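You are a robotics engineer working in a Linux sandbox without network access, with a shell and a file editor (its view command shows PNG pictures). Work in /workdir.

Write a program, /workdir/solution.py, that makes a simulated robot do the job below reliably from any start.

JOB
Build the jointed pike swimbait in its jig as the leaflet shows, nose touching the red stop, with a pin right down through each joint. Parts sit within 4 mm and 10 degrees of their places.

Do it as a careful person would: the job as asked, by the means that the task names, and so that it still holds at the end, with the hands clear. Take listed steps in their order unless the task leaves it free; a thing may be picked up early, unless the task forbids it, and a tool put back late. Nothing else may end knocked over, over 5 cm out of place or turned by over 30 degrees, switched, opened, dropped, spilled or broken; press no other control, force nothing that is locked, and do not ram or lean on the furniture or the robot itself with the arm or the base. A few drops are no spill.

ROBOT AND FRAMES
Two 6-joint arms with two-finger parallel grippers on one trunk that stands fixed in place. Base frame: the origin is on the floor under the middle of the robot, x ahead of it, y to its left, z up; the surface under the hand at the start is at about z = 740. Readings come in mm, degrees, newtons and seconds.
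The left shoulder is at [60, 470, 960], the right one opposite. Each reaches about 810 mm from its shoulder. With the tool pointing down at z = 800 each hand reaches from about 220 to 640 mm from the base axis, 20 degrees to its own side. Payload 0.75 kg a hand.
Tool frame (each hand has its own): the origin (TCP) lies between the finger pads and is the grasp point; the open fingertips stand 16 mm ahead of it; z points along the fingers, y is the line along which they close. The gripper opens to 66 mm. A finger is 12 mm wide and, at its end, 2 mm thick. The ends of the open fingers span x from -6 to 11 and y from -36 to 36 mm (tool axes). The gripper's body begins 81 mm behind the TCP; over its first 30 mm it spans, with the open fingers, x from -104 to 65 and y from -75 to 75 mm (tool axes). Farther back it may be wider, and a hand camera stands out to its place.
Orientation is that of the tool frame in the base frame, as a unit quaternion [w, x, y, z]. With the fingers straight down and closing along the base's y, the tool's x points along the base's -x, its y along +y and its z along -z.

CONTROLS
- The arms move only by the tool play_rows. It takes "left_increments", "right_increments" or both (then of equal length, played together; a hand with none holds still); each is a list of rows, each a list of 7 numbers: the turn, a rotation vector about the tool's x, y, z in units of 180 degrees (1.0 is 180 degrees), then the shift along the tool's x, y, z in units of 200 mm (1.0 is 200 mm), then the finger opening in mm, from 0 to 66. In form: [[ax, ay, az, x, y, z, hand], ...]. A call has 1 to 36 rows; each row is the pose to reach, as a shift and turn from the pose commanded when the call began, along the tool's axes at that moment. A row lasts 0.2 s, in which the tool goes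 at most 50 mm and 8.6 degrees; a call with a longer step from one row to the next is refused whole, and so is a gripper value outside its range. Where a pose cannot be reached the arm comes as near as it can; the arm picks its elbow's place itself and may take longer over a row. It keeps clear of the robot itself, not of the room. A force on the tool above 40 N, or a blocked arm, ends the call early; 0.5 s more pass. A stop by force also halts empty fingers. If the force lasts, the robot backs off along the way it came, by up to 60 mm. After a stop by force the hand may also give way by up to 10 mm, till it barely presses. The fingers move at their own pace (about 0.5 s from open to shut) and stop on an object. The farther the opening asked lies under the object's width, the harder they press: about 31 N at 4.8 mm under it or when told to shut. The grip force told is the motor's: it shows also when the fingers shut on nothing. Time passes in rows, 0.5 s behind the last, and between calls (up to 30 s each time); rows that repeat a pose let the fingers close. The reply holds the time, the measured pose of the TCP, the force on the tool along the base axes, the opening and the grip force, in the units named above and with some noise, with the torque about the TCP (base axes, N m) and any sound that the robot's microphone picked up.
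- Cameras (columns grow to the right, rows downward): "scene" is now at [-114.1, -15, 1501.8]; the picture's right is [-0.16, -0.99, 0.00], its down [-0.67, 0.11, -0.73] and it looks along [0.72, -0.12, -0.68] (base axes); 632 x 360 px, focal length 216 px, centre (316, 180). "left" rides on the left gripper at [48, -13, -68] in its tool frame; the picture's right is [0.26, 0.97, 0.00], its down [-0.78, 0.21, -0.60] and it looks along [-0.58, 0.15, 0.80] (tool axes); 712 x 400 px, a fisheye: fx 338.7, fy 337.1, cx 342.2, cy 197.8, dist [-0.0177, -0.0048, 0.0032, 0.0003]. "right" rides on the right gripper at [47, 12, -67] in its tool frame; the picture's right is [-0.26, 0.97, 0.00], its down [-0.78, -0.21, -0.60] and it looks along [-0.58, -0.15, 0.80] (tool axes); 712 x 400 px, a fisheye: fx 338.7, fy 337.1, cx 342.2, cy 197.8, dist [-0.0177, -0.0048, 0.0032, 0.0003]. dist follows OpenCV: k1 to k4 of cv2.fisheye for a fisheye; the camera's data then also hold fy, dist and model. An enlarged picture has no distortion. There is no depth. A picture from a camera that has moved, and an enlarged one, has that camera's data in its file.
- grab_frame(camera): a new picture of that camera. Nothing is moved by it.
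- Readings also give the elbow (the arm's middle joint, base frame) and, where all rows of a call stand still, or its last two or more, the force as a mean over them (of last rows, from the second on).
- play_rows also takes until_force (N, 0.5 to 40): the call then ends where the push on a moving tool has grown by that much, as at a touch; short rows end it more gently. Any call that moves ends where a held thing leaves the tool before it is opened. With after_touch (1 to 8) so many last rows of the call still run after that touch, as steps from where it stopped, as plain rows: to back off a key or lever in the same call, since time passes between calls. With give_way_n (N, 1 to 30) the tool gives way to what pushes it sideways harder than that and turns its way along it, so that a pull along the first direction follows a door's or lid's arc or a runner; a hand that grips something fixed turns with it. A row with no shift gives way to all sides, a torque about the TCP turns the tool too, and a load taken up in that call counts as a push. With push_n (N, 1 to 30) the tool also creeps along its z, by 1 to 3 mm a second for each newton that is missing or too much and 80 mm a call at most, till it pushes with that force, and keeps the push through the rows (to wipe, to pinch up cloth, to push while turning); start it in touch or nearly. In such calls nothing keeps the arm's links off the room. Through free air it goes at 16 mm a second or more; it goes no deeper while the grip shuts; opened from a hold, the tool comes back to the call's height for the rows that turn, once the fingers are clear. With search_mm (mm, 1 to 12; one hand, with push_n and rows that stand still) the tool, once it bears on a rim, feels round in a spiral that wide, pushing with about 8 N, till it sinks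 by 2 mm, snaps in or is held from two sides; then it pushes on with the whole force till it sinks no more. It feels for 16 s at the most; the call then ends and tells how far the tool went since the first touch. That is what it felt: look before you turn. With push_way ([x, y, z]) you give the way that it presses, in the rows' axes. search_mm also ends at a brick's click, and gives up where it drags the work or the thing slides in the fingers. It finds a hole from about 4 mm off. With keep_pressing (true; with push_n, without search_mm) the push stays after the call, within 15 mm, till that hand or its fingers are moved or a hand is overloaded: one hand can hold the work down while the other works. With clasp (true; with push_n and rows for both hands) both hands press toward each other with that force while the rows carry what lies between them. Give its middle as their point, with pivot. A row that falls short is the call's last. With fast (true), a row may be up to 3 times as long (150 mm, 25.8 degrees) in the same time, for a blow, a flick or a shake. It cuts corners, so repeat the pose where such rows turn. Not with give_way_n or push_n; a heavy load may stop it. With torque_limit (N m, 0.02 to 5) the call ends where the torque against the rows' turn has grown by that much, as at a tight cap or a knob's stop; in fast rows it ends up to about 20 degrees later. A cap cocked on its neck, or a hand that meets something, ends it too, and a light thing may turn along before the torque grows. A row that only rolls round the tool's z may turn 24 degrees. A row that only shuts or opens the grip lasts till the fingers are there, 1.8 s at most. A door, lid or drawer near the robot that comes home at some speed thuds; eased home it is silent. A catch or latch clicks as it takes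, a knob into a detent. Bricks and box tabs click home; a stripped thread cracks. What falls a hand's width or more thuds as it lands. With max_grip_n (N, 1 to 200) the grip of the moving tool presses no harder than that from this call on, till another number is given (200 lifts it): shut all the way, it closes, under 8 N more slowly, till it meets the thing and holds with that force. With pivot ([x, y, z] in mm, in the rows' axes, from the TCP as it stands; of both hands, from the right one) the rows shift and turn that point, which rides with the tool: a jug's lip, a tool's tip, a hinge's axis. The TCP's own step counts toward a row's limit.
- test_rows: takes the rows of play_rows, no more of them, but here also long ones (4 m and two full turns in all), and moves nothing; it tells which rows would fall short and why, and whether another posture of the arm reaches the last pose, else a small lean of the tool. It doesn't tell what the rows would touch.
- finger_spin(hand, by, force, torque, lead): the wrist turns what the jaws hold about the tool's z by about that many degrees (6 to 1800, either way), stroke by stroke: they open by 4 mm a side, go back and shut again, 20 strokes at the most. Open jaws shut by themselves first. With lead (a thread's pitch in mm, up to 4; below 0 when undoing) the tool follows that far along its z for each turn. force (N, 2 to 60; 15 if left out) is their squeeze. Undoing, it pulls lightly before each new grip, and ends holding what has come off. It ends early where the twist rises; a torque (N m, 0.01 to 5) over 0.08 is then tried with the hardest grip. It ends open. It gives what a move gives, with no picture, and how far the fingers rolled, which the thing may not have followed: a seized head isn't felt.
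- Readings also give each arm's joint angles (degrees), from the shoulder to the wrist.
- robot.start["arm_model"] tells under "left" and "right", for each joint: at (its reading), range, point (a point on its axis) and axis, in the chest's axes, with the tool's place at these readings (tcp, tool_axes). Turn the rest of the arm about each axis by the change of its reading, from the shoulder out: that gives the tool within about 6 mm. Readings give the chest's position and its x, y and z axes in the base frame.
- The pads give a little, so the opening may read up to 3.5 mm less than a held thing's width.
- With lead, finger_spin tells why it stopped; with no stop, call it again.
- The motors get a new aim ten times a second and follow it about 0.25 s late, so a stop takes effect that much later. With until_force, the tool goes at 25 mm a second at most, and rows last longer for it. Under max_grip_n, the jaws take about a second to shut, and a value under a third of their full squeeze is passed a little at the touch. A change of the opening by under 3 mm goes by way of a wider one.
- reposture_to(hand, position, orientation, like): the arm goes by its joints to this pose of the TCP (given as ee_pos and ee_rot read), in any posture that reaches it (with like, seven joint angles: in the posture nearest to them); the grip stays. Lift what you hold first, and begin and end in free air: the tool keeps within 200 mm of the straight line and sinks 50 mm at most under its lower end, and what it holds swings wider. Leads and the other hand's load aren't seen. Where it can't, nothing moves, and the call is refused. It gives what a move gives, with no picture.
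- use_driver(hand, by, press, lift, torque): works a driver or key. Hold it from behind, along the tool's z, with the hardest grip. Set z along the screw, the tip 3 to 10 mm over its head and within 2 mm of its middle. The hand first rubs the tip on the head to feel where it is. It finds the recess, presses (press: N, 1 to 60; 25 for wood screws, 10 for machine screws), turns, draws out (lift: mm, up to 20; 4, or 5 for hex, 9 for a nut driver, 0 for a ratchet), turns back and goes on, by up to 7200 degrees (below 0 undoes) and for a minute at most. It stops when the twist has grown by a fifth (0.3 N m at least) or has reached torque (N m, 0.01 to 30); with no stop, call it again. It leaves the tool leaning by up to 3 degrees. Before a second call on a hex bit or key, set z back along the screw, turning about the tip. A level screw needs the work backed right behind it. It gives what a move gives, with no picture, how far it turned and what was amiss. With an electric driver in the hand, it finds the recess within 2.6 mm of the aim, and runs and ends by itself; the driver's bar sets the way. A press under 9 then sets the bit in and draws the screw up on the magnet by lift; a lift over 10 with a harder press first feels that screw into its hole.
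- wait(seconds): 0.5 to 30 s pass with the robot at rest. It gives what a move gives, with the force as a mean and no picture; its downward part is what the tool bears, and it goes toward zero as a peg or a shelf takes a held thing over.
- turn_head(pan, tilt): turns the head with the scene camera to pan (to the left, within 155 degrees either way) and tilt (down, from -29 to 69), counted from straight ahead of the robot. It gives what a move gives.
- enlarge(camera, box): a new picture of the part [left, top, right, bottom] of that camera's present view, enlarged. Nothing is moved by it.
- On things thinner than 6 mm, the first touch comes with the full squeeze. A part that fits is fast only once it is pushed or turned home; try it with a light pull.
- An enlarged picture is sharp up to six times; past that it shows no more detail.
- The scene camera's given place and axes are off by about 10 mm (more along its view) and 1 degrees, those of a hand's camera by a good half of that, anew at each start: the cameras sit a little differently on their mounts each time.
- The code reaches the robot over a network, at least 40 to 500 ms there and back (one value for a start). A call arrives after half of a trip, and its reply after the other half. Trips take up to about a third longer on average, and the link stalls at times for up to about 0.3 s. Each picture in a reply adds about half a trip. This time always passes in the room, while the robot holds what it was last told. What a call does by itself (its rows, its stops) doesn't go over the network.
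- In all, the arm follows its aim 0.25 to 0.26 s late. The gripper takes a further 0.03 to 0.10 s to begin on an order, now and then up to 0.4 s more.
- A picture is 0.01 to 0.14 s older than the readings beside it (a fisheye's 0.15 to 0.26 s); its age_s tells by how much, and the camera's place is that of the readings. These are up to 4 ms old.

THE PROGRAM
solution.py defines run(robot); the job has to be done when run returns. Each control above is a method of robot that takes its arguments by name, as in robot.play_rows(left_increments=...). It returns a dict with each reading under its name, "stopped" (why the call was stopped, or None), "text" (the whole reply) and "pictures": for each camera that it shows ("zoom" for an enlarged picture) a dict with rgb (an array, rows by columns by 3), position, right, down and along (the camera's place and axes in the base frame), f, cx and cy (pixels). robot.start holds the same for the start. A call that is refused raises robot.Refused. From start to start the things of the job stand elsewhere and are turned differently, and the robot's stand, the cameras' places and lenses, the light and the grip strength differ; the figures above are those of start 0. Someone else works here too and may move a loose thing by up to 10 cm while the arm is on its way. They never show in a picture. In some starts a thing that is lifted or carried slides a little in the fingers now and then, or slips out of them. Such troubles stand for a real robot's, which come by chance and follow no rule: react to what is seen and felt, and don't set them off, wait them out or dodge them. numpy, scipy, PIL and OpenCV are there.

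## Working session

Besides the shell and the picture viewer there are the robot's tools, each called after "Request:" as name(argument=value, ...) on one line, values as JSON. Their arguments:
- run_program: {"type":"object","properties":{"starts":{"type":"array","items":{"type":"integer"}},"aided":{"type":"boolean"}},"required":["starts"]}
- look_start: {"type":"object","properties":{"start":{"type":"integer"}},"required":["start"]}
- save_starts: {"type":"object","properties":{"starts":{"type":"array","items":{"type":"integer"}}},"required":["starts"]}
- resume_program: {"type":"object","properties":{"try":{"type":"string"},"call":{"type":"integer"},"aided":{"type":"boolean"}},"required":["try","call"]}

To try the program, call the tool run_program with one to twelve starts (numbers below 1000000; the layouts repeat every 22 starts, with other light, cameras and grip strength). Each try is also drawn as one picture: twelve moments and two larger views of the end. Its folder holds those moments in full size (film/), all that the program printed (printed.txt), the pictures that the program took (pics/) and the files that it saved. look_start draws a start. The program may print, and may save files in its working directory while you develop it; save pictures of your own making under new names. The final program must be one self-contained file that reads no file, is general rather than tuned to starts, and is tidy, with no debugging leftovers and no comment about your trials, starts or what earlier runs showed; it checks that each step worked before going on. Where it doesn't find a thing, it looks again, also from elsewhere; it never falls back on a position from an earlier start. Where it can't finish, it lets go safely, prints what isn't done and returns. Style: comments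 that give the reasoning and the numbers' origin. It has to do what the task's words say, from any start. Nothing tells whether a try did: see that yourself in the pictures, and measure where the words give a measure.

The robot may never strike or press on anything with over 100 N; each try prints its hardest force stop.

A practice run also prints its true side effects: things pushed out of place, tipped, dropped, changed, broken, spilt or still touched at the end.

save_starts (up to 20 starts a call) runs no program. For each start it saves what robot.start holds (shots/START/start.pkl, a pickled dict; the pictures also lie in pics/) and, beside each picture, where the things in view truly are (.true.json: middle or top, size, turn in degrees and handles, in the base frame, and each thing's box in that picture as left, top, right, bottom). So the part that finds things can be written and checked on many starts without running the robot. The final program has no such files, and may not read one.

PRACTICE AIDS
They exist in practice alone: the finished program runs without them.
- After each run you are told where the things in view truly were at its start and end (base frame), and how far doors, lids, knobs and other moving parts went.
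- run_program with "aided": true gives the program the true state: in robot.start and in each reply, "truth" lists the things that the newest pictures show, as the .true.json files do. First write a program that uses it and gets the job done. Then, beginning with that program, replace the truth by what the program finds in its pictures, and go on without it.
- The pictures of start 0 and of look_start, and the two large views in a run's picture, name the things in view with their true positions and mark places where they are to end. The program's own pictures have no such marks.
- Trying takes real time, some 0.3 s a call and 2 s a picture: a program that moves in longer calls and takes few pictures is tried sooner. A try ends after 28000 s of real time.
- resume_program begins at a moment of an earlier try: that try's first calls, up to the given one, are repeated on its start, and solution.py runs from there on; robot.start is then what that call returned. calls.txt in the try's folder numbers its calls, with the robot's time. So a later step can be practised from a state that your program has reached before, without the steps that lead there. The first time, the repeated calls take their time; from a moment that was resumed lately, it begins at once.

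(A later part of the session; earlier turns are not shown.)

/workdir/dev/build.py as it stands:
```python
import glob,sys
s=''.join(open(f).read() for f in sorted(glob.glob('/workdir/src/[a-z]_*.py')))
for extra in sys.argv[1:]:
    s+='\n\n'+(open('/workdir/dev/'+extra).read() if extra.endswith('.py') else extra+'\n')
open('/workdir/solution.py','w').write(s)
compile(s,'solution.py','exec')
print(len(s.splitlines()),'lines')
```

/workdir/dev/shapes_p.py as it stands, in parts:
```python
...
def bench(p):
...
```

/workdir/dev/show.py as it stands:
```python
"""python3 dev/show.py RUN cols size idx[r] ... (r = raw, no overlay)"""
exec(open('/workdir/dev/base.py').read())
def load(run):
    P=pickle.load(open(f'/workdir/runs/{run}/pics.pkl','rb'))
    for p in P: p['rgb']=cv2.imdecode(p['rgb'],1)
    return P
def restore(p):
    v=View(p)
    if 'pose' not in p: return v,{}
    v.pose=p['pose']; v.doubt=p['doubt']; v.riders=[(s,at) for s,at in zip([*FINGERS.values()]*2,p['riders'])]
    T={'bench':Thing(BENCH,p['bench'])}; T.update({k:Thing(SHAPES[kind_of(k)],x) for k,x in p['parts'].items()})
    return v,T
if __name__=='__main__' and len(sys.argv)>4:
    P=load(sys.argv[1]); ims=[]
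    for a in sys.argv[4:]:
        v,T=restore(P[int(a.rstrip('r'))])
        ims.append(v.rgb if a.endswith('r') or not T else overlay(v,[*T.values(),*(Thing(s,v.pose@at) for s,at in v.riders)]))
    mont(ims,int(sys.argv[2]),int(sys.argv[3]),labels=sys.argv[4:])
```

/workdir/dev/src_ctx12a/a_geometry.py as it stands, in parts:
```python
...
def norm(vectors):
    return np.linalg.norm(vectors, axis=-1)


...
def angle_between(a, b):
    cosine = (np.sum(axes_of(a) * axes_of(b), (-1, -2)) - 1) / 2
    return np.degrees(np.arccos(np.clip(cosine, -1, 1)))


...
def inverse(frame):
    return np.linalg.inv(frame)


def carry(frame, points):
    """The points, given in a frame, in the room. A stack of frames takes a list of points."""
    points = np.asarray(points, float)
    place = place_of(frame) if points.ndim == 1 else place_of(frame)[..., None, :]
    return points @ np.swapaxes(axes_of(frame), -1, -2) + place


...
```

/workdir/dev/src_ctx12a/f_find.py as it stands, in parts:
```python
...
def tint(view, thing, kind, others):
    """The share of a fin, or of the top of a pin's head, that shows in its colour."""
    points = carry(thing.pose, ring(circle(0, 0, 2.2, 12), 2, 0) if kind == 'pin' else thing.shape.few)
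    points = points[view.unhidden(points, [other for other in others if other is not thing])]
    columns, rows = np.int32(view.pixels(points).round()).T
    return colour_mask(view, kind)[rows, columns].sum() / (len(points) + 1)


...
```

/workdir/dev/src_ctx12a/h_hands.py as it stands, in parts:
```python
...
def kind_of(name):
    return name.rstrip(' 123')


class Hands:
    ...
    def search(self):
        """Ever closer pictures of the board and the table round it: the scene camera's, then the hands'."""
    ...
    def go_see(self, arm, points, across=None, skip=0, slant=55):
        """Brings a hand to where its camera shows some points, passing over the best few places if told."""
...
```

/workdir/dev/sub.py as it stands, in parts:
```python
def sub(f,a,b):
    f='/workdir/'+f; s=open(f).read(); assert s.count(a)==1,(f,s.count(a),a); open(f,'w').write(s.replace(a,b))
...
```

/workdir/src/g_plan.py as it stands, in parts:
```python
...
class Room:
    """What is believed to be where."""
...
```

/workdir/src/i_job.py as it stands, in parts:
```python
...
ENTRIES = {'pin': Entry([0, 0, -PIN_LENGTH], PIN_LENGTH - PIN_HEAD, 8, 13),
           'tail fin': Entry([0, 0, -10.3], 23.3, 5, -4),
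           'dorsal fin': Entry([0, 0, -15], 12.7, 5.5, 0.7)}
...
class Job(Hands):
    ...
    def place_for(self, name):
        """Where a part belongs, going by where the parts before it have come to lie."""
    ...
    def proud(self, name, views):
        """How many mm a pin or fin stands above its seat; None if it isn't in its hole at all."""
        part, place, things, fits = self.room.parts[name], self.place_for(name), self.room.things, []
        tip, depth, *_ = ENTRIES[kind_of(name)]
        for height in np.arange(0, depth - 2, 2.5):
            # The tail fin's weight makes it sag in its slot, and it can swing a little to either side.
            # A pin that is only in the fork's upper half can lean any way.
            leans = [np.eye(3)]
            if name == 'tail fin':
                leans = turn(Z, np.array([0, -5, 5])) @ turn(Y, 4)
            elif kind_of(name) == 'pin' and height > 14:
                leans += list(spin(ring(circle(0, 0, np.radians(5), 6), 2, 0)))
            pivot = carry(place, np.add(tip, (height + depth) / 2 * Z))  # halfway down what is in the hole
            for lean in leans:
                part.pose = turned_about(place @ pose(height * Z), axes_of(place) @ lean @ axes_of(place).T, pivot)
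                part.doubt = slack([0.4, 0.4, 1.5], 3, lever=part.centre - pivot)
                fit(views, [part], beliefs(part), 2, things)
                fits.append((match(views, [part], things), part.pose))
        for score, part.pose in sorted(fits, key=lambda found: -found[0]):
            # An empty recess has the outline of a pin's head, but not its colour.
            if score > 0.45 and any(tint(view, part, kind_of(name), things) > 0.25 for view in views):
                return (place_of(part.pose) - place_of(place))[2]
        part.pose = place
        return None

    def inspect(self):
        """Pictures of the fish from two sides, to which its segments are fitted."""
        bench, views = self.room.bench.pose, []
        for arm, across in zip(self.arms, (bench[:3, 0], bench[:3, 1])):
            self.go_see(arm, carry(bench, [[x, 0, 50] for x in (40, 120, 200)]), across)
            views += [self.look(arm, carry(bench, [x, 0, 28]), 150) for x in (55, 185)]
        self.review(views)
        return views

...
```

```bash
cd /workdir && cat src/g_plan.py
```

```text
# ---------------------------------------------------------------------------------------------
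# Planning: what is in the way, which grasps serve, and where a camera gets a clear view.
# ---------------------------------------------------------------------------------------------


class Room:
    """What is believed to be where."""

    def __init__(self, bench, arms):
        self.bench, self.arms, self.parts = bench, arms, {}
        # The leaflet stands at least 25 mm behind the board and leans back; the robot has a base plate.
        self.scenery = [Thing(plain_boxes((-200, 450, 0, 60, 0, 300)), bench.pose @ pose([0, 186, -28], turn(X, -18))),
                        Thing(plain_boxes((-300, 185, -650, 650, 700, 840)), np.eye(4))]
        self.unknown = []  # boxes round what has been sighted but not made out yet

    @property
    def things(self):
        return [self.bench, *self.parts.values()]

    def gaps(self, centres, radii, ignore=()):
        """The least gap between some balls and the room, counted up to 30 mm, for stacks of balls."""
        radii = np.broadcast_to(radii, centres.shape[:-1])
        gaps = np.minimum(centres[..., 2] - TABLE_Z - radii, 30)
        for thing in self.things + self.scenery + self.unknown:
            if thing not in ignore:
                local = carry(inverse(thing.pose), centres)
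                near = np.maximum(thing.shape.low - local, local - thing.shape.high).max(-1) - radii < gaps
                gaps[near] = np.minimum(gaps[near], thing.shape.distance(local[near]) - radii[near])
        return gaps.min(-1)

    def other_than(self, arm):
        return next(other for other in self.arms if other is not arm)

    def gaps_to_other(self, arm, tools):
        """The least gap between the arm with its load, at each of some poses, and the other arm where it is."""
        other = self.other_than(arm)
        (mine, my_radii), (its, its_radii) = arm.laden_balls(tools, OPEN), other.balls(other.tool, other.width, True)
        gaps = cdist(mine.reshape(-1, 3), its) - its_radii
        return (gaps.min(1).reshape(mine.shape[:-1]) - my_radii).min(-1)

    def route(self, arm, goal):
        """Rows of joint angles to a pose: straight in the joints, lifted over what is in the way."""
        start, end = arm.joints(arm.reading), arm.joints(arm.reading_for(goal))
        drawn_in = [0, -25, 25, 0, 0, 0]  # the shoulder back and the elbow bent
        shares = np.linspace(0, 1, 61)
        hump = np.minimum(1, 1.5 * np.sin(np.pi * shares))
        ways = sorted(itertools.product((0, 25, 50, 80, 120), (0, 0.3, 0.6, 1)), key=lambda way: way[0] + 90 * way[1])
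        for steepness, (lift, draw) in itertools.product((0, 1), ways):
            # A steep way leaves and arrives straight up and down.
            progress = shares - steepness * np.sin(2 * np.pi * shares) / (2 * np.pi)
            readings = shifted(arm.chain(start + np.outer(progress, end - start) + draw * np.outer(hump, drawn_in))[2],
                               lift * np.outer(hump, Z))
            angles, tools = arm.joints(readings), arm.truth_of(readings)
            gaps = self.gaps(*arm.laden_balls(tools, arm.width), [arm.held])
            gaps = np.minimum(gaps, self.gaps_to_other(arm, tools) - 10)
            # Under way the arm trails its command, so it needs more room than at either end.
            needed = np.minimum(22, np.minimum(gaps[0] + 60 * shares, gaps[-1] + 60 * shares[::-1]) - 2)
            limit = min(0, *arm.freedom(angles[[0, -1]])) - 0.1
            if np.all(gaps > needed) and arm.freedom(angles).min() > limit and abs(np.diff(angles, axis=0)).max() < 15:
                lengths, turns = norm(np.diff(place_of(tools), axis=0)), angle_between(tools[1:], tools[:-1])
                rows = np.r_[0, np.cumsum(np.maximum(lengths / 44, turns / 7.6) + 1e-6)]  # 88 % of a row's limits
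                # Half a row at the start, and a half and a quarter at the end, ease the arm in and out.
                steps = np.r_[0.5, np.ones(int(rows[-1])), 0.5, 0.25]
                at = np.cumsum(steps) * rows[-1] / steps.sum()
                return np.transpose([np.interp(at, rows, column) for column in angles.T])
        return None

    def strain(self, arm, tools):
        """A cost for being near the ends of the joints' ranges; infinite out of reach."""
        angles = arm.joints(arm.reading_for(tools, 2))
        freedom = arm.freedom(angles)
        stretch = (55 / np.maximum(angles[..., 2], 20)) ** 3  # a stretched arm lands less exactly
        return np.where(freedom > 1.5, 20 / np.maximum(freedom, 1.5) + stretch, np.inf)

    def viewpoints(self, arm, points, across=None, slant=55):
        """Poses from which the hand's camera sees some points, best first: looking so many degrees
        aslant, and across another view if that is given."""
        heading, tilt, roll, upward, distance = grid(range(0, 360, 15), (0, 20, 40, 55), (0, 60, -60, 120, -120, 180),
                                                     (0, 12, 24), (150, 190, 240))
        axes = turn(Z, heading) @ turn(Y, -tilt) @ DOWN @ turn(Z, roll)
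        sights = (axes @ axes_of(arm.mount) @ turn(X, upward))[..., 2]
        eyes = points.mean(0) - sights * distance[:, None]
        tools = pose(eyes - axes @ place_of(arm.mount), axes)
        travel = abs(arm.joints(tools) - arm.joints(arm.reading)).max(-1)
        cost = self.strain(arm, tools) + distance / 40 + travel / 60 + ((angle_of(sights, -Z) - slant) / 20) ** 2
        if across is not None:
            cost += 10 * (unit(sights * [1, 1, 0]) @ unit(across * [1, 1, 0])) ** 2
        other = self.other_than(arm)
        blockers, radii = other.balls(other.tool, other.width, True)
        for index in np.argsort(cost)[:min(400, np.isfinite(cost).sum())]:
            tool, eye = tools[index], eyes[index]
            arm.lens.pose = tool @ arm.mount
            # The other hand needs room to rise.
            if (not arm.lens.shows(points, 25).all() or self.gaps(*arm.balls(tool, OPEN, True)) < 15
                    or self.gaps_to_other(arm, shifted(tool, np.outer([0, -35], Z))).min() < 30):
                continue
            lines = points[:, None] + np.linspace(0.05, 1, 40)[:, None] * (eye - points[:, None])
            if (cdist(lines.reshape(-1, 3), blockers) <= radii).any():
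                continue
            covers = [*arm.fingers(tool), *(thing for thing in self.things if thing.distance(points).min() > 6)]
            if not any(cover.hides(points, eye).any() for cover in covers):
                yield tool


# A way to hold a part: the tool's pose in the part's frame, the width held and the point held. A makeshift,
# with which the part can be moved but not built in, has a fee.
Grasp = collections.namedtuple('Grasp', 'pose width point fee')


def grasps_at(point, depth, closing, width, pitches, fee=0):
    """Grasps of a point at a depth along the fingers, pitched about the closing axis, either way round."""
    along = Y if closing is Z else -Z
    unpitched = np.array([np.cross(closing, along), closing, along]).T
    axes = [turn(closing, pitch) @ unpitched * [side, side, 1] for side in (1, -1) for pitch in pitches]
    return [Grasp(pose(point - tool @ [PADS[0], 0, depth], tool), width, np.array(point, float), fee) for tool in axes]


def segment_grasps(flank_x, flank_width, back_x, back_height):
    """Across the flanks where they are widest, or across back and underside, near the centre of mass."""
    return (grasps_at([flank_x, 0, 22], 11, Y, flank_width, range(0, 360, 10))
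            + grasps_at([back_x, 0, back_height / 2], 12, Z, back_height, range(0, 360, 10)))


GRASPS = {
    'head': segment_grasps(47, 26.3, 55, 40.3),
    'chest': segment_grasps(33, 27.8, 33, 44.4),
    'belly': segment_grasps(30, 27.2, 30, 44.4),
    'tail': segment_grasps(27, 23.0, 24, 40.5),
    'pin': grasps_at([0, 0, -PIN_HEAD / 2], 12.5, Y, 7.2, range(-60, -20, 5)),
    'tail fin': [grasp for point in ([16, 0, 2], [24, 0, 2], [34, 0, 3], [45, 0, 13])
                 for grasp in grasps_at(point, 11, Y, 3.7, range(-65, 70, 5))]
    # The bead is round, so the fingers may turn about it till they come near the neck.
    + [grasp._replace(pose=pose(axes=turn(Z, yaw)) @ grasp.pose) for yaw in (-16, -8, 0, 8, 16)
       for grasp in grasps_at([-0.5, 0, 7], 12.5, Y, 6.5, range(-50, -20, 5))],
    'dorsal fin': grasps_at([4, 0, 10], 12, Y, 3.5, range(-65, 70, 5)),
}


def tip_grasps(point, height, closing, width, upright, tilts, fee):
    """Grasps of a thin, lying part at a point so high over the ground, which the fingers' corners just clear.
    upright is the pitch at which the fingers stand straight down."""
    depths = 16 + (5.1 * np.sin(np.radians(np.abs(tilts))) - height + 0.5) / np.cos(np.radians(tilts))
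    return [grasp for tilt, depth in zip(tilts, depths)
            for grasp in grasps_at(point, depth, closing, width, [upright + tilt], fee)]


def spare_grasps(kind):
    """More grasps for a part that has fallen: a segment anywhere along it, a pin or fin with the very tips,
    and a dorsal fin that stands on its blade by its tab."""
    if kind == 'pin':
        # Closing on the shaft, the fingers turn a pin that lies askew between them.
        return tip_grasps([0, 0, -PIN_HEAD / 2], 3.6, Y, 7.2, -90, [25, 30, 35], 0) + [
            grasp._replace(pose=turned_about(grasp.pose, turn(X, yaw), grasp.point))
            for (z, height), yaw in itertools.product(((-14, 2.9), (-22, 2.6), (-30, 2.2)), range(-45, 50, 15))
            for grasp in tip_grasps([0, 0, z], height, Y, 3.5, -90, range(-45, 50, 15), 1 + (yaw / 25) ** 2)]
    if kind == 'tail fin':
        return [grasp for upright in (0, 180)
                for grasp in tip_grasps([14, 0, 0], 2.8, Z, 18, upright, range(-40, 50, 10), 1)]
    if kind == 'dorsal fin':
        return grasps_at([0, 0, -9], 12, Y, 3.2, range(90, 280, 15), 1) + [
            grasp for upright in (-90, 90)
            for grasp in tip_grasps([0, 0, -9], 1.7, X, 14.6, upright, range(-40, 50, 10), 1)]
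    shape, grasps = SHAPES[kind], []
    for x in np.arange(20 if kind == 'head' else 6, shape.high[0] - 2, 9):
        section = shape.surface[abs(shape.surface[:, 0] - x) < 3]
        point, (_, width, height) = [x, 0, (section.min(0) + section.max(0))[2] / 2], np.ptp(section, axis=0)
        fee = 1 + ((x - GRASPS[kind][0].point[0]) / 20) ** 2  # far from the centre of mass it may swing
        grasps += grasps_at(point, 13, Z, height, range(0, 360, 15), fee)
        if shape.holds(np.array([point]) + [3, width / 3, 0]).all():  # not in the gap of the fork
            grasps += grasps_at(point, 13, Y, width, range(0, 360, 15), fee)
    return grasps


def wide_enough(width):
    return min(OPEN, width + 16)


class Station:
    """A place at which a part is taken or left: the part's poses there, any of which will do at its fee.
    The hand comes from rise mm above. At a pick-up the fingers may also come askew, since the part turns
    as they close. sights are points of the part that have to be steered there by eye. A part that
    slides along its z axis in a socket locks if it is held far from that axis; lever mm cost 1."""

    def __init__(self, poses, fees=0.0, askew=((0, 0),), rise=52.0, sights=None, lever=np.inf):
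        self.poses, self.askew = np.reshape(poses, (-1, 4, 4)), np.array(askew, float)
        self.fees, self.rise, self.sights, self.lever = fees * np.ones(len(self.poses)), rise, sights, lever

    def rate(self, room, arm, part, grasps):
        """For each grasp the cost of its best tool pose here, and that pose."""
        holds, widths = np.array([grasp.pose for grasp in grasps]), np.array([grasp.width for grasp in grasps])
        lean, twist = self.askew.T
        skew = pose(PADS) @ pose(axes=turn(X, lean) @ turn(Z, twist)) @ pose(-PADS)
        tools = (self.poses[None, :, None] @ holds[:, None, None] @ skew).reshape(len(grasps), -1, 4, 4)
        tilt = angle_of(tools[..., :3, 2], -Z)
        cost = (tilt / 35) ** 2 + np.add.outer(self.fees, norm(self.askew) / 4 + (norm(self.askew) / 8) ** 2).ravel()
        cost += np.array([[grasp.fee + (norm(grasp.point[:2]) / self.lever) ** 2] for grasp in grasps])
        if self.rise:
            cost[(tilt > 66) | (abs(tools[..., 2, 1]) > 0.45)] = np.inf
        for height in (0, self.rise):
            usable = np.isfinite(cost)
            cost[usable] += room.strain(arm, shifted(tools[usable], height * Z)) * (0.5 if self.sights is None else 1.5)
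        # Only each grasp's best few poses are worth the test for room.
        cost[cost > np.sort(cost, 1)[:, :12][:, -1:]] = np.inf
        for width in np.unique(widths):
            usable = np.isfinite(cost) & (widths == width)[:, None]
            if usable.any():
                way_in = shifted(tools[usable][:, None], np.outer([0, 0.25, 0.5, 1], self.rise * Z))
                centres, radii = arm.balls(way_in, wide_enough(width))
                if self.sights is None:  # over a hole the shut fingers stop short, anywhere else they need room too
                    centres = np.concatenate([centres, arm.balls(way_in[:, :1], width)[0]], 1)
                # The fingers come down beside the part, but the hand's body has to clear the part too.
                body = carry(inverse(self.poses[0]), centres[..., -len(BODY_BALLS):, :])
                to_part = (part.shape.distance(body) - BODY_BALLS[:, 3]).min(-1)
                gap = np.minimum(room.gaps(centres, radii, [part]), to_part).min(-1)
                cost[usable] += np.where(gap > -0.8, 8 / np.maximum(1 + gap, 0.2), np.inf)
        if self.sights is not None:
            for index, grasp in enumerate(grasps):
                arm.lens.pose = grasp.pose @ arm.mount
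                cost[index] += 12 * (1 - arm.lens.unhidden(self.sights, arm.fingers(grasp.pose, grasp.width)).mean())
        best = cost.argmin(1)
        return cost[np.arange(len(cost)), best], tools[np.arange(len(cost)), best]


def relays(room, part, rests):
    """Free, level spots at which a part can be put down to be taken anew, by the other hand or another way."""
    spots = [[352, y, 0] for y in range(-180, 360, 60)]
    spots += [carry(room.bench.pose, [x, y, 0]) * [1, 1, 0] for x in (-160, -90, 400) for y in (-20, 50)]
    ground, spots = Ground([thing for thing in room.things if thing is not part]), np.array(spots, float)
    x, y = grid(*[np.arange(-60, 61, 5)] * 2)
    around = np.c_[x, y, 0 * x]
    heights = ground.under(spots[:, None] + around)
    is_level = np.ptp(heights[:, norm(around) < 42], axis=1) < 1
    spots = spots[is_level & (heights[:, norm(around) < 62].max(1) < BOARD_Z + 1)]
    ways = np.array([turn(Z, yaw) @ rest for rest in rests for yaw in range(0, 360, 30)])
    return [Station(pose(spot + height * Z - axes @ part.shape.centre, axes))
            for spot, row in zip(spots, ground.resting(part.shape, ways, spots)) for axes, height in zip(ways, row)]


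def meetings(room, aslant):
    """Poses in the air at which a fin can go from hand to hand; near the jig, so that both hands see it.
    One that was picked up as it had fallen is held aslant, with a hand to either side of it."""
    ways = [(y, turn(Z, yaw)) for y in (-40, 20, 80) for yaw in (-105, -90, -75, 75, 90, 105)]
    if aslant:
        slants = [*turn(X, np.array([-60, -35, 35, 60])), *turn(Y, np.array([-70, 70]))]
        ways += [(20, turn(Z, yaw) @ slant) for yaw in range(0, 360, 30) for slant in slants]
    return [Station(pose([room.bench.centre[0] - 70, y, CHANNEL_Z + 110], axes), rise=0.0) for y, axes in ways]


def clashes(arm, grasps):
    """A cost for each pair of grasps that two hands hold at once; infinite where they would touch."""
    centres, radii = map(np.array, zip(*(arm.balls(grasp.pose, grasp.width + 8) for grasp in grasps)))
    gaps = np.array([((cdist(centres.reshape(-1, 3), mine) - radii[0]).min(1).reshape(radii.shape) - radii).min(1)
                     for mine in centres])
    return np.where(gaps > 5, 30 / np.maximum(gaps, 5), np.inf)


class Ways:
    """The cheapest ways of a part to its goal, over up to three of some other stations: those on the
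    ground, where any hand may take it anew, and those in the air, where the other hand takes it."""

    def __init__(self, room, part, grasps, goal, others):
        self.room, self.part, self.grasps, self.stations = room, part, grasps, [goal, *others]
        rated = [[station.rate(room, arm, part, grasps) for station in self.stations] for arm in room.arms]
        # All of these go by arm, station and grasp.
        costs, self.tools = (np.array([[pair[k] for pair in row] for row in rated]) for k in (0, 1))
        costs[:, 0, [grasp.fee > 0 for grasp in grasps]] = np.inf
        in_air = np.array([station.rise == 0 for station in self.stations])
        self.clashes = clashes(room.arms[0], grasps) if in_air.any() else np.zeros((len(grasps),) * 2)
        self.leaving = np.where(np.arange(len(self.stations))[:, None] == 0, costs, np.inf)
        for _ in range(3):
            self.taking = costs + self.leaving.min(1)[:, None]
            after = np.broadcast_to(20 + self.taking.min((0, 2))[:, None], costs.shape).copy()
            after[:, in_air] = (self.taking[::-1, in_air, None] + self.clashes).min(-1)
            after[:, 0] = 0
            self.leaving = costs + after

    def pick_up(self, start):
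        """From a station: the cost, the hand that takes the part, its grasp and its tool's pose."""
        costs, tools = zip(*(start.rate(self.room, arm, self.part, self.grasps) for arm in self.room.arms))
        costs = costs + self.leaving.min(1)
        hand, grasp = np.unravel_index(costs.argmin(), costs.shape)
        return costs.min(), self.room.arms[hand], self.grasps[grasp], tools[hand][grasp]

    def next_stop(self, arm):
        """For a hand that has the last grasp: the cost, the next station, the tool's pose there, and
        the other hand's grasp in case it takes the part there."""
        hand = self.room.arms.index(arm)
        stop = self.leaving[hand, :, -1].argmin()
        grasp = self.grasps[(self.taking[1 - hand, stop] + self.clashes[-1]).argmin()]
        return self.leaving[hand, stop, -1], self.stations[stop], self.tools[hand, stop, -1], grasp
```

```bash
cd /workdir && grep -H "PROUD" runs/03[5678]_*/log.txt | grep None | awk '{print $1,$2,$3,$4,$5,$6,$7,$8,$9,$10,$11,$12,$13}' | cut -c1-120 | head -50; echo; grep -h "PROUD" runs/03[5678]_*/log.txt | grep -v None | python3 -c "
import sys,re,collections
d=collections.defaultdict(list)
for l in sys.stdin:
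    m=re.search(r'PROUD (.*?) (-?[\d.]+) \[([\d, ]+)\] ([\d.]+) \[(.*?)\] r\[(.*?)\]',l)
    if not m: print('?',l); continue
    r=[float(x) for x in m[6].split()]
    k=m[1].rstrip(' 123')
    d[k].append((float(m[2]),len(m[3].split(',')),float(m[4]),r))
for k,v in d.items():
    print(k,len(v))
    big=[x for x in v if max(map(abs,x[3][:2] if k=='pin' else x[3]))>7]
    for x in big: print('   ',x)
"
```

```text
runs/036_start139/log.txt: 245 427.8 PROUD pin 2 None [54] 0.43 [117.1 -2.4 46.9] r[-0.1
runs/036_start139/log.txt: 248 431.7 PROUD pin 2 None [56] 0.35 [117. -2.7 47.1] r[
runs/036_start139/log.txt: 253 444.9 PROUD pin 2 None [58] 0.47 [117.1 -2.1 47.2] r[
runs/036_start139/log.txt: 257 453.1 PROUD pin 2 None [60] 0.45 [117.3 -2.6 47.3] r[-0.4
runs/036_start139/log.txt: 576 965.5 PROUD dorsal fin None [149] 0.09 [186.3 -1.9 42.9] r[-0.3
runs/036_start139/log.txt: 579 968.0 PROUD dorsal fin None [151] 0.10 [186.3 -2. 43. ]
runs/036_start139/log.txt: 584 979.7 PROUD dorsal fin None [153] 0.34 [186.9 -1.8 43.1] r[
runs/036_start139/log.txt: 588 988.4 PROUD dorsal fin None [155] 0.10 [186.5 -2.3 43.2] r[
runs/036_start139/log.txt: 605 1018.9 PROUD dorsal fin None [167] 0.22 [186.9 -1.4 43.2] r[-0.1
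runs/036_start139/log.txt: 608 1024.7 PROUD dorsal fin None [169] 0.09 [186.5 -2. 43.4] r[-0.4
runs/036_start139/log.txt: 624 1047.1 PROUD dorsal fin None [181] 0.23 [187. -1.4 43.4] r[-0.1
runs/036_start139/log.txt: 627 1052.8 PROUD dorsal fin None [183] 0.09 [186.6 -2.2 43.6] r[-0.4
runs/036_start139/log.txt: 643 1080.5 PROUD dorsal fin None [195] 0.22 [187.1 -1.4 43.6] r[-0.1
runs/036_start139/log.txt: 646 1086.5 PROUD dorsal fin None [197] 0.09 [186.6 -2.3 43.7] r[-0.4
runs/036_start139/log.txt: 662 1114.2 PROUD dorsal fin None [209] 0.23 [187.3 -1.4 43.7] r[-0.1
runs/036_start139/log.txt: 665 1120.0 PROUD dorsal fin None [211] 0.09 [186.8 -2.5 43.9] r[-0.3
runs/036_start139/log.txt: 681 1148.7 PROUD dorsal fin None [223] 0.22 [187.3 -1.4 43.9] r[-0.1
runs/036_start139/log.txt: 684 1154.6 PROUD dorsal fin None [225] 0.09 [186.8 -2.7 44. ]
runs/036_start139/log.txt: 700 1182.4 PROUD dorsal fin None [237] 0.21 [187.5 -1.4 44. ]
runs/036_start139/log.txt: 703 1188.4 PROUD dorsal fin None [239] 0.09 [187. -2.8 44.1] r[
runs/036_start139/log.txt: 720 1219.2 PROUD dorsal fin None [252] 0.22 [187.5 -1.4 44. ]
runs/036_start139/log.txt: 723 1225.1 PROUD dorsal fin None [254] 0.10 [187. -2.8 44.1] r[
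runs/036_start139/log.txt: 739 1253.3 PROUD dorsal fin None [266] 0.22 [187.5 -1.3 44.1] r[-0.2
runs/036_start139/log.txt: 742 1259.2 PROUD dorsal fin None [268] 0.11 [187. -2.9 44.2] r[
runs/036_start139/log.txt: 758 1288.5 PROUD dorsal fin None [280] 0.22 [187.5 -1.3 44.1] r[-0.2
runs/036_start139/log.txt: 761 1294.7 PROUD dorsal fin None [282] 0.10 [187. -3. 44.2] r[
runs/036_start139/log.txt: 778 1326.4 PROUD dorsal fin None [295] 0.22 [187.6 -1.3 44.2] r[-0.2
runs/036_start139/log.txt: 781 1332.6 PROUD dorsal fin None [297] 0.10 [187.1 -3.1 44.3] r[
runs/036_start142/log.txt: 217 376.1 PROUD pin 2 None [48] 0.45 [117.5 -0.7 46.8] r[
runs/036_start142/log.txt: 221 386.0 PROUD pin 2 None [50] 0.47 [117.5 -0.8 46.9] r[
runs/036_start142/log.txt: 641 998.2 PROUD dorsal fin None [147] 0.16 [186. 4.6 42.8] r[-0.8
runs/036_start142/log.txt: 644 1000.5 PROUD dorsal fin None [149] 0.15 [186.1 4.3 42.9] r[-0.5
runs/036_start142/log.txt: 648 1010.7 PROUD dorsal fin None [151] 0.52 [186. 4.5 42.9] r[-0.5
runs/036_start142/log.txt: 651 1016.5 PROUD dorsal fin None [153] 0.13 [186.2 4.2 43.1] r[-0.2
runs/036_start142/log.txt: 668 1047.9 PROUD dorsal fin None [165] 0.31 [185.7 4.4 43.1] r[0.1
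runs/036_start142/log.txt: 671 1053.4 PROUD dorsal fin None [167] 0.14 [186. 3.9 43.2] r[-0.1
runs/036_start142/log.txt: 687 1081.5 PROUD dorsal fin None [179] 0.28 [185.6 4.4 43.3] r[0.1
runs/036_start142/log.txt: 690 1087.1 PROUD dorsal fin None [181] 0.15 [186. 3.7 43.4] r[-0.
runs/036_start142/log.txt: 733 1158.2 PROUD dorsal fin None [197, 198, 200, 201] 0.20 [186.2
runs/036_start142/log.txt: 734 1158.2 PROUD dorsal fin None [202] 0.09 [186.1 4.2 42.9] r[0.2
runs/036_start142/log.txt: 737 1172.0 PROUD dorsal fin None [204] 0.13 [186.2 4. 43. ]
runs/036_start142/log.txt: 742 1184.8 PROUD dorsal fin None [206] 0.51 [186.1 4.4 43. ]
runs/036_start142/log.txt: 745 1190.8 PROUD dorsal fin None [208] 0.13 [186.4 4.1 43.2] r[-0.1
runs/036_start142/log.txt: 762 1225.6 PROUD dorsal fin None [220] 0.26 [182.5 4. 43.2] r[-0.1
runs/036_start142/log.txt: 766 1234.0 PROUD dorsal fin None [222] 0.14 [185.6 4.1 43.3] r[-0.2
runs/036_start142/log.txt: 782 1264.1 PROUD dorsal fin None [234] 0.26 [182.3 4.1 43.2] r[0.1
runs/036_start142/log.txt: 786 1272.5 PROUD dorsal fin None [236] 0.13 [185.6 4. 43.4] r[-0.1
runs/036_start142/log.txt: 802 1303.5 PROUD dorsal fin None [248] 0.21 [182.3 4. 43.3] r[0.
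runs/036_start142/log.txt: 806 1312.1 PROUD dorsal fin None [250] 0.14 [185.7 3.9 43.5] r[-0.1
runs/036_start142/log.txt: 844 1380.6 PROUD dorsal fin None [266, 267, 269, 270] 0.19 [186.2

pin 420
    (21.4, 1, 0.78, [-8.0, -2.0, 0.4])
    (21.2, 1, 0.78, [-8.1, 0.4, -0.7])
    (20.6, 1, 0.77, [-9.8, -0.7, 0.2])
    (22.0, 1, 0.84, [-8.0, -1.5, 0.1])
tail fin 148
    (1.9, 1, 0.47, [7.6, 0.2, -3.1])
    (5.4, 1, 0.54, [8.3, 2.2, -2.2])
    (0.0, 1, 0.48, [9.2, 1.4, -3.1])
    (12.9, 4, 0.5, [3.4, 5.9, 11.6])
    (13.0, 1, 0.63, [2.6, 4.6, 11.1])
    (13.2, 1, 0.65, [14.6, 0.4, 4.5])
    (13.4, 1, 0.64, [14.6, 0.7, 4.7])
    (13.2, 1, 0.65, [14.8, 0.6, 4.4])
    (14.7, 1, 0.55, [-0.1, 4.9, 11.6])
    (9.9, 1, 0.5, [-9.6, 3.7, 15.2])
    (0.7, 1, 0.47, [3.7, 7.3, -6.8])
    (1.1, 1, 0.46, [4.5, 7.9, -6.6])
    (0.2, 1, 0.46, [5.1, 6.5, -7.7])
    (0.6, 1, 0.46, [3.6, 7.2, -6.6])
    (1.1, 1, 0.46, [3.4, 7.4, -7.3])
dorsal fin 126
    (0.2, 1, 0.78, [-2.1, 1.1, -7.5])
    (3.3, 1, 0.57, [8.8, 0.1, 1.6])
    (3.6, 1, 0.57, [8.8, 0.3, 1.6])
    (2.1, 4, 0.73, [-2.0, 1.3, 8.5])
```

```bash
cd /workdir && cat dev/dbg.py | head -150; cat dev/t14.py
```

```text
# ===== development trailer =====
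import pickle, traceback, base64, zlib, os, time as _time, io as _io
np.set_printoptions(precision=1, suppress=True, linewidth=200)
class DBG: calls=0; job=None; n=0; pics=[]; out=None; resume=None; stop=None; verbose=False; truth={}
def note(*a):
    print('%4d %6.1f'%(DBG.calls,DBG.job.link.readings['time']),*a,file=DBG.out,flush=True)
def _b(P):
    if DBG.job.room is None: return place_of(P)
    P=inverse(DBG.job.room.bench.pose)@P; return '%s r%s'%(place_of(P),np.degrees(rotation_vector(P)))
def _name(t):
    return next((k for k,v in DBG.job.room.parts.items() if v is t),'?')
_call=Link.call
def call(self,control,**k):
    r=_call(self,control,**k); DBG.calls+=1
    for t in r.get('truth') or []:
        if 'yaw' in t: DBG.truth[t['name']+(str(int((t['centre'][1]+2000)//22)) if 'pin' in t['name'] else '')]=t
    if r.get('stopped') or 'sound' in r.get('text','') or 'heard' in r.get('text',''): note('REPLY',control,r.get('stopped'),[l for l in r['text'].splitlines() if not l.startswith(('left_','right_','chest','head','time'))])
    return r
Link.call=call
_picture=Link.picture
def picture(self,camera,box=None):
    p=_picture(self,camera,box); DBG.pics.append(dict(p,rgb=cv2.imencode('.png',np.asarray(p['rgb'],np.uint8))[1],cam=camera,call=DBG.calls,truth=self.readings.get('truth'))); return p
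Link.picture=picture
_vinit=View.__init__
def vinit(self,p): _vinit(self,p); self.index=len(DBG.pics)-1
View.__init__=vinit
def keep(view,tag):
    room=DBG.job.room
    if view.index>=0: DBG.pics[view.index].update(pose=view.pose,tag=tag,bench=room.bench.pose,parts={k:t.pose for k,t in room.parts.items()},riders=[at for _,at in view.riders],doubt=view.doubt)
def wrap(cls,name,before=None,after=None):
    f=getattr(cls,name)
    def g(self,*a,**k):
        m=before(self,*a,**k) if before else None
        r=f(self,*a,**k)
        if after: after(self,r,m,*a,**k)
        return r
    setattr(cls,name,g)
def _F(a): return 'F%s w%.1f g%.0f'%(np.array(a.link.readings[a.side+'_wrist_force']),a.width,a.link.readings[a.side+'_grasp_force'])
def _held(a): return (' held '+_b(a.held.pose)) if a.held else ''
def _miss(a,goal,point=(2.5,0,11)): return (carry(a.tool,point)-carry(goal,point))@axes_of(DBG.job.room.bench.pose)
wrap(Arm,'settle',lambda s,*a,**k:DBG.calls,lambda s,r,m,goal,point=(2.5,0,11),*a,**k:note('settle',s.side[0],r,DBG.calls-m,'miss',_miss(s,goal,point),_F(s)))
wrap(Arm,'land',lambda s,*a,**k:DBG.calls,lambda s,r,m,goal,point,*a,**k:note('land',s.side[0],r,DBG.calls-m,'miss',_miss(s,goal,point),_F(s)))
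wrap(Arm,'glide',None,lambda s,r,m,goal,*a,**k:note('   glide',s.side[0],'miss',_miss(s,goal),_F(s),_held(s)))
wrap(Arm,'sink',lambda s,*a,**k:DBG.calls,lambda s,r,m,goal,point=PADS,*a,**k:note('sink',s.side[0],r,DBG.calls-m,'miss',_miss(s,goal,point),_F(s)))
wrap(Arm,'set_fingers',None,lambda s,r,m,*a,**k:note('fingers',s.side[0],_F(s)))
wrap(Arm,'find_mount',None,lambda s,r,m,*a,**k:note('mount',s.side[0],r,place_of(s.mount)))
wrap(Hands,'travel',None,lambda s,r,m,a,goal:note('travel',a.side[0],_b(goal),'miss',_miss(a,goal),'q',a.joints(a.reading).round(),_F(a)))
wrap(Hands,'align',lambda s,v,*a,**k:v.pose,lambda s,r,m,v,reach,*a,**k:(note('   align pic',v.index,'reach %.0f score %.2f'%(reach,r),'moved',twist_between(m,v.pose,[0,0,120])*[1,1,1,57,57,57]),keep(v,'align')))
wrap(Hands,'track',lambda s,v,p,*a,**k:p.pose,lambda s,r,m,vs,p,*a,**k:(note('track',_name(p),'pics',[v.index for v in vs],'%.2f'%r,_b(p.pose),'moved',twist_between(m,p.pose,p.pivot)*[1,1,1,57,57,57]),[keep(v,'track') for v in vs]))
wrap(Hands,'survey',None,lambda s,r,m,*a,**k:note('survey',*['%s %s;'%(n,_b(s.room.parts[n].pose)) for n in SEGMENTS if n in s.room.parts]))
wrap(Hands,'identify',None,lambda s,r,m,vs,spot,names:(note('identify',[v.index for v in vs],_b(pose(spot))[:22],'%.2f'%r[0],r[1],'centre',carry(inverse(s.room.bench.pose),r[2].centre),'yaw %.0f tilt %.0f'%(np.degrees(np.arctan2(*(inverse(s.room.bench.pose)@r[2].pose)[1::-1,0])),angle_of(r[2].pose[:3,2],Z))),[(keep(v,'identify'),DBG.pics[v.index]['parts'].update({r[1]:r[2].pose})) for v in vs]))
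wrap(Hands,'find',lambda s,n:(note('FIND',n),_all(n))[0],lambda s,r,m,n:(note('FOUND',n,carry(inverse(s.room.bench.pose),s.room.parts[n].centre)),_all(n)))
def _all(n):
    T=DBG.truth; j=T.get('swimbait jig')
    if j: note('TRUE',*['%s %s y%.0f t%.0f;'%(k.replace('pike ','')[:9],np.array([j['centre'][1]+129-t['centre'][1],t['centre'][0]-j['centre'][0],t['centre'][2]-769]).round(1),(t['yaw']-j['yaw']+180)%360-180,t['tilt']) for k,t in T.items() if kind_of(n) in k and (('fin' in n)==('fin' in k))])
wrap(Hands,'take',lambda s,n,arm,g,tool,*a,**k:note('take',n,arm.side,'at',g.point,'tilt %.0f'%angle_of(tool[:3,2],-Z),'camera','up' if tool[2,0]>0 else 'down'),lambda s,r,m,*a,**k:r or note('NOT TAKEN'))
wrap(Hands,'measure_grip',lambda s,a,vs:a.held.pose,lambda s,r,m,a,vs:(note('grip',_name(a.held),'pics',[v.index for v in vs],'%.2f'%r,'moved (tool axes)',(twist_between(m,a.held.pose,a.grasp.point).reshape(2,3)@axes_of(a.tool)).ravel()*[1,1,1,57,57,57]),[keep(v,'grip') for v in vs]))
wrap(Job,'slide',None,lambda s,r,m,n,a,p:note('HOME',n,'misfit %.1f'%(s.misfit(n) if n in SEGMENTS[1:] else 0),*[_b(s.room.parts[k].pose) for k in s.built if k in SEGMENTS]))
_review=Job.review
def review(s,vs,*o):
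    _review(s,vs,*o); DBG.views=vs; [keep(v,'review') for v in vs]; S=[s.room.parts[k] for k in s.built if k in SEGMENTS]
    if S and not o: note('review',[v.index for v in vs],'%.2f'%match(vs,S,s.room.things),*['%s'%s.on_bench(k,SHAPES[k].centre) for k in s.built if k in SEGMENTS],'nose %.1f'%s.nose_gap())
Job.review=review
def _sighted(s,r,m,name,arm,*a,**k):
    vs=DBG.views; B=axes_of(s.room.bench.pose)
    note('SIGHT',name,r,[v.index for v in vs],'tip',s.tip_of(name)@B,'axis',np.degrees(arm.held.pose[:3,2]@B)[:2],'host',_b(s.room.parts[s.host_of(name)].pose),['%.2f'%v.match(t,s.room.things)[0] for t in (arm.held,s.room.parts[s.host_of(name)]) for v in vs]); [keep(v,'sight') for v in vs]
wrap(Job,'proud',None,lambda s,r,m,n,vs:(note('PROUD',n,r if r is None else round(r,1),[v.index for v in vs],'%.2f'%match(vs,[s.room.parts[n]],s.room.things),_b(s.room.parts[n].pose)),[keep(v,'proud') for v in vs]))
wrap(Job,'press',lambda s,n:note('PRESS',n))
wrap(Job,'true_up',lambda s,n,**k:note('TRUE_UP',n,k))
wrap(Job,'inspect',None,lambda s,r,m:_truth())
wrap(Job,'finish',lambda s:checkpoint(s,'finish'))
wrap(Arm,'draw_out',lambda s,*a,**k:DBG.calls,lambda s,r,m,*a,**k:note('draw_out',r,DBG.calls-m,_F(s)))
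wrap(Job,'sight',None,_sighted)
wrap(Arm,'play',None,lambda s,r,m,*a,**k:DBG.verbose and note('        play',s.side[0],_F(s)))
DBG.moves=[]
def _played(s,r,m,*a,**k):
    R=s.link.readings; DBG.moves.append(dict(call=DBG.calls,side=s.side,c0=m[0],r0=m[1],c=s.joints(s.command),r=s.joints(s.reading),taken=s.taken,bias=s.bias,tool=s.tool,F=R[s.side+'_wrist_force'],M=R[s.side+'_torque']))
wrap(Arm,'play',lambda s,*a,**k:(s.joints(s.command),s.joints(s.reading)),_played)
wrap(Arm,'nudge',lambda s,sh,p,*a,**k:carry(s.tool,p),lambda s,r,m,sh,p,*a,**k:DBG.verbose and note('      nudge',sh,'got',carry(s.tool,p)-m,_F(s)))
DBG.drop=(); DBG.pick=(); DBG.dropped=set(); DBG.spread=25
_fetch=Hands.fetch
def fetch(s,name,goal):
    arm=_fetch(s,name,goal)
    if name in DBG.drop and name not in DBG.dropped:
        DBG.dropped.add(name); rng=np.random.default_rng([int(abs(10*s.link.robot.start['left_ee_pos'][0])),int(abs(10*s.link.robot.start['right_ee_pos'][1])),len(s.built)])
        off=rng.uniform(-1,1,3)*[DBG.spread,DBG.spread,0]+[0,0,rng.uniform(5,30)]
        if name in HOLDERS and rng.random()<.5: off[2]=-8
        arm.glide(shifted(arm.tool,off)); note('DROP',name,_b(arm.held.pose))
        arm.set_fingers(arm.width+12); s.link.call('wait',seconds=1); arm.set_fingers(0); s.check_hold(arm)
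    return arm
Hands.fetch=fetch
class _P(pickle.Pickler):
    def persistent_id(self,o):
        if isinstance(o,Link): return 'link'
        if o is BENCH: return 'bench'
        if isinstance(o,Shape): return next(('shape '+k for k,v in SHAPES.items() if v is o),None)
        if isinstance(o,type) and o.__name__ in('Job','Arm','Room','Thing','View','Shape','Grasp'): return 'class '+o.__name__
    def reducer_override(self,o):
        if isinstance(o,(Job,Arm,Room,Thing,View,Shape)):
            d=dict(o.__dict__)
            if isinstance(o,View): d.update(rgb=None,pyramid=None,fields={})
            d.pop('troubles',None)
            return (object.__new__,(type(o),),d)
        return NotImplemented
def checkpoint(job,tag):
    try: f=_io.BytesIO(); _P(f).dump(job); open('state_%d.pkl'%DBG.calls,'wb').write(f.getvalue())
    except Exception as e: tag+=' (not saved: %s)'%e
    note('=== CHECKPOINT',tag)
def _truth():
    T=DBG.truth; j=T.get('swimbait jig')
    if j: note('TRUTH',*['%s %s y%.0f t%.0f;'%(k.replace('pike ','')[:9],np.array([j['centre'][1]+129-t['centre'][1],t['centre'][0]-j['centre'][0],t['centre'][2]-769]).round(1),(t['yaw']-j['yaw']+180)%360-180,t['tilt']) for k,t in T.items() if k.startswith(('pike','hinge','tail','dorsal')) and abs(t['centre'][0]-j['centre'][0])<30])
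def _step(s,name):
    checkpoint(s,name+' real %.0f cpu %.0f'%(_time.time()-DBG.t0,_time.process_time())); _truth()
    if DBG.stop==name: raise SystemError('stop')
wrap(Job,'step',_step,None)
_tinit=Trouble.__init__
def tinit(self,*a): _tinit(self,*a); note('TROUBLE',*a)
Trouble.__init__=tinit
def run(robot):
    DBG.out=open('log.txt','w')
    if DBG.resume:
        link=Link(robot)
        class U(pickle.Unpickler):
            def persistent_load(self,k): return link if k=='link' else BENCH if k=='bench' else SHAPES[k[6:]] if k.startswith('shape') else globals()[k[6:]]
        DBG.calls,blob=DBG.resume; DBG.job=U(_io.BytesIO(zlib.decompress(base64.b64decode(blob)))).load()
    else: DBG.job=Job(robot)
    DBG.job.troubles=(Trouble,robot.Refused)
    for a in DBG.job.arms: a.__dict__.setdefault('landings',0); a.__dict__.setdefault('grasp',None)
    t0=DBG.t0=_time.time()
    if DBG.pick: DBG.drop=(DBG.pick[int(abs(10*robot.start['left_ee_pos'][1]))%len(DBG.pick)],); note('WILL DROP',DBG.drop)
    try: DBG.job.work()
    except SystemError as e: note('STOP',e); print('STOP',e)
    except Exception: note(traceback.format_exc()); print(traceback.format_exc()[-300:])
    finally:
        checkpoint(DBG.job,'end'); _truth(); note('real %.0f s, %d pictures'%(_time.time()-t0,len(DBG.pics))); pickle.dump(DBG.pics,open('pics.pkl','wb')); pickle.dump(DBG.moves,open('moves.pkl','wb'))
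"""re-runs Job.proud on the pictures of logged PROUD lines"""
exec(open('/workdir/dev/show.py').read().split("if __name__")[0])
import re,types
for run in sys.argv[1:]:
    P=load(run); out=[]
    for l in open(f'/workdir/runs/{run}/log.txt'):
        m=re.search(r'PROUD (pin \d|\w+ fin) (\S+) \[(\d+)\]',l)
        if not m: continue
        name=m.group(1); v,T=restore(P[int(m.group(3))])
        J=Job.__new__(Job); J.room=Room(T.pop('bench'),[]); J.room.parts=T
        r=J.proud(name,[v]); out.append('%s[%s] %s>%s(%.2f)'%(name[:1]+name[-1],m.group(3),m.group(2),r if r is None else round(r,1),match([v],[T[name]],J.room.things)))
    print(run,' '.join(out),flush=True)
```

```bash
cd /workdir && cat > dev/t20.py <<'E'
"""offsets and leans of accepted fits in Job.proud (as logged poses)"""
exec(open('/workdir/dev/show.py').read().split("if __name__")[0])
import re
for run in sys.argv[1:]:
    P=load(run); out=[]
    for l in open(f'/workdir/runs/{run}/log.txt'):
        m=re.search(r'PROUD (\w+ fin) (-?[\d.]+) \[([\d, ]+)\] ([\d.]+)',l)
        if not m: continue
        name=m.group(1); vs=[restore(P[int(i)]) for i in m.group(3).split(',')]; T=vs[-1][1]
        if name not in T: continue
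        J=Job.__new__(Job); J.room=Room(T.pop('bench'),[]); J.room.parts=T
        r=J.proud(name,[v for v,_ in vs])
        if r is None: out.append('%s None'%name[0]); continue
        tip,depth,*_=ENTRIES[name]
        rel=inverse(J.place_for(name))@T[name].pose
        piv=np.add(tip,(depth-r)/2*Z)
        out.append('%s%d %.1f(%s) off%.1f lean%.0f|'%(name[0],len(vs),r,m.group(4),norm((carry(rel,piv)-piv)[:2]),angle_between(rel,np.eye(4))))
    print(run,' '.join(out),flush=True)
E
python3 dev/build.py dbg.py >/dev/null; timeout 550 python3 dev/t20.py 038_start158 038_start155 038_start156 038_start157 038_start160 036_start137 036_start136 036_start138 036_start140
```

```text
038_start158 t4 12.9(0.50) off0.7 lean13| t1 13.0(0.63) off0.3 lean12| t1 13.2(0.65) off0.8 lean15| t1 13.4(0.64) off0.8 lean15| t1 13.2(0.65) off0.8 lean15| d1 0.2(0.85) off0.4 lean1| d4 -0.3(0.77) off0.2 lean2| t1 14.7(0.55) off1.1 lean12| d4 2.1(0.73) off0.2 lean4| t1 9.9(0.50) off0.4 lean12| t4 -2.5(0.47) off0.3 lean7| d4 0.6(0.77) off0.3 lean2| t4 -0.8(0.45) off0.1 lean7| d4 0.4(0.77) off0.2 lean2| d4 -0.5(0.78) off1.2 lean6| t4 -1.1(0.53) off0.5 lean4| t1 0.7(0.47) off0.3 lean9| d4 0.3(0.77) off0.3 lean1| t4 -1.0(0.53) off0.5 lean5| t1 0.1(0.46) off0.0 lean8| d4 0.5(0.79) off0.3 lean1| t4 2.8(0.52) off0.5 lean8| t1 0.2(0.46) off0.1 lean9| d4 0.4(0.78) off0.3 lean1| t4 2.8(0.53) off0.4 lean8| t1 1.1(0.46) off0.3 lean10| d4 0.3(0.79) off0.3 lean1| t4 -1.1(0.54) off0.9 lean6| t1 0.2(0.46) off0.1 lean9| d4 0.4(0.77) off0.2 lean1| t4 -0.3(0.53) off0.4 lean5| t1 0.6(0.46) off0.1 lean9| d4 0.3(0.77) off0.3 lean1| t4 -1.1(0.52) off0.5 lean5| t1 1.1(0.46) off0.2 lean9|
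038_start155 t1 0.1(0.75) off0.6 lean5| d1 1.7(0.82) off0.4 lean5| t4 0.5(0.72) off0.9 lean3| d4 0.6(0.79) off0.4 lean2| t4 0.7(0.68) off0.7 lean3| d4 1.1(0.72) off0.2 lean4| t4 0.8(0.67) off0.7 lean2| d4 0.9(0.73) off0.4 lean4|
038_start156 t1 0.4(0.71) off0.7 lean5| d1 0.2(0.79) off0.0 lean2| t4 0.3(0.67) off0.8 lean3| d4 -0.0(0.74) off0.2 lean1| t4 0.8(0.66) off0.6 lean3| d4 0.5(0.65) off0.3 lean2| t4 0.9(0.67) off0.5 lean3| d4 0.8(0.63) off0.2 lean3| t4 0.6(0.65) off0.7 lean3| d4 0.8(0.65) off0.3 lean2| t4 0.4(0.74) off0.9 lean4| d4 0.7(0.74) off0.5 lean2| t4 0.4(0.66) off1.3 lean3| d4 0.6(0.67) off0.5 lean3| t4 0.3(0.72) off1.3 lean4| d4 0.5(0.73) off0.2 lean1|
038_start157 t1 -0.6(0.72) off0.4 lean4| d1 1.2(0.80) off0.2 lean2| t4 1.2(0.69) off1.0 lean2| d4 0.9(0.66) off0.6 lean1|
038_start160 t1 1.1(0.70) off0.2 lean3| d1 1.2(0.77) off0.2 lean3| t4 0.6(0.64) off0.5 lean5| d4 0.1(0.78) off0.1 lean2| t4 0.9(0.58) off0.2 lean4| d4 0.8(0.64) off0.2 lean2| t4 1.5(0.64) off0.5 lean6| d4 0.3(0.77) off0.3 lean1|
036_start137 t1 7.4(0.74) off0.7 lean8| t1 1.6(0.75) off0.9 lean6| d1 0.0(0.79) off0.3 lean1| t4 0.3(0.64) off0.6 lean3| d4 -0.2(0.74) off0.1 lean2| t4 0.6(0.68) off0.7 lean3| d4 0.8(0.61) off0.5 lean3| t4 0.6(0.67) off0.8 lean3| d4 0.8(0.66) off0.3 lean3| t4 -1.0(0.49) off1.0 lean5| d4 0.4(0.53) off1.5 lean8| t4 -1.2(0.48) off1.2 lean6| d4 -0.0(0.53) off1.5 lean8| t4 -1.4(0.49) off1.1 lean5| d4 -0.1(0.54) off1.4 lean8| t4 0.9(0.68) off0.5 lean5| d4 -0.2(0.66) off0.1 lean2| t4 0.8(0.67) off0.5 lean3| d4 1.0(0.64) off0.4 lean3| t4 0.9(0.66) off0.7 lean4| d4 1.0(0.64) off0.6 lean2| t4 0.8(0.67) off0.6 lean3| d4 1.0(0.66) off0.5 lean2| t4 0.8(0.68) off0.6 lean3| d4 1.2(0.63) off0.5 lean2| t4 0.7(0.67) off0.5 lean3| d4 1.0(0.66) off0.5 lean2| t4 0.7(0.68) off0.6 lean3|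 d4 0.8(0.63) off0.5 lean2|
036_start136 t1 -0.2(0.76) off0.6 lean3| d1 1.4(0.81) off0.4 lean3| t4 0.3(0.73) off1.1 lean2| d4 0.0(0.79) off0.2 lean1| t4 0.0(0.76) off0.4 lean5| d4 0.0(0.80) off0.2 lean1| t4 0.3(0.73) off1.5 lean6| d4 0.3(0.76) off0.2 lean1|
036_start138 t1 0.1(0.77) off0.6 lean5| d1 1.7(0.81) off0.5 lean4| t4 0.4(0.70) off0.8 lean2| d4 -0.2(0.77) off0.3 lean1|
036_start140 t1 -0.3(0.85) off0.9 lean5| d1 2.4(0.80) off0.5 lean4| t4 0.2(0.72) off0.7 lean4| d4 0.3(0.81) off0.4 lean1| t4 0.2(0.72) off1.0 lean3| d4 -0.3(0.82) off0.3 lean0|
```

```bash
cd /workdir && python3 - <<'E'
exec(open('dev/sub.py').read())
sub('src/i_job.py','''            # An empty recess has the outline of a pin's head, but not its colour.
            if score > 0.45 and any(tint(view, part, kind_of(name), things) > 0.25 for view in views):
''','''            if kind_of(name) != 'pin' and angle_between(part.pose, place) > 11:
                continue  # its slot doesn't let a fin turn so far: it stands beside the fish
            # An empty recess has the outline of a pin's head, but not its colour.
            if score > 0.45 and any(tint(view, part, kind_of(name), things) > 0.25 for view in views):
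''')
sub('src/i_job.py','''        for arm, across in zip(self.arms, (bench[:3, 0], bench[:3, 1])):
            self.go_see(arm, carry(bench, [[x, 0, 50] for x in (40, 120, 200)]), across)
''','''        for arm, across in zip(self.arms, (bench[:3, 0], bench[:3, 1])):
            self.go_see(arm, carry(bench, [[x, 0, 50] for x in (40, 120, 200)]), across)
''')
E
sed -n '/def go_see/,/def prepare/p' src/h_hands.py; grep -h "finds no place" runs/03[5678]_*/log.txt | awk '{$1="";$2="";print}' | sort | uniq -c; grep -l "finds no place" runs/03[5678]_*/log.txt
```

```text
    def go_see(self, arm, points, across=None, skip=0, slant=55):
        """Brings a hand to where its camera shows some points, passing over the best few places if told."""
        arm.opening = 0 if arm.held else OPEN
        for tool in itertools.islice(self.room.viewpoints(arm, points, across, slant), skip, skip + 8):
            angles = self.room.route(arm, tool)
            if angles is not None:
                arm.sweep(angles)
                return self.look(arm)
        raise Trouble(f'the {arm.side} hand finds no place to look from')

    def prepare(self, arm):
      7   TROUBLE the right hand finds no place to look from
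runs/038_start158/log.txt
```

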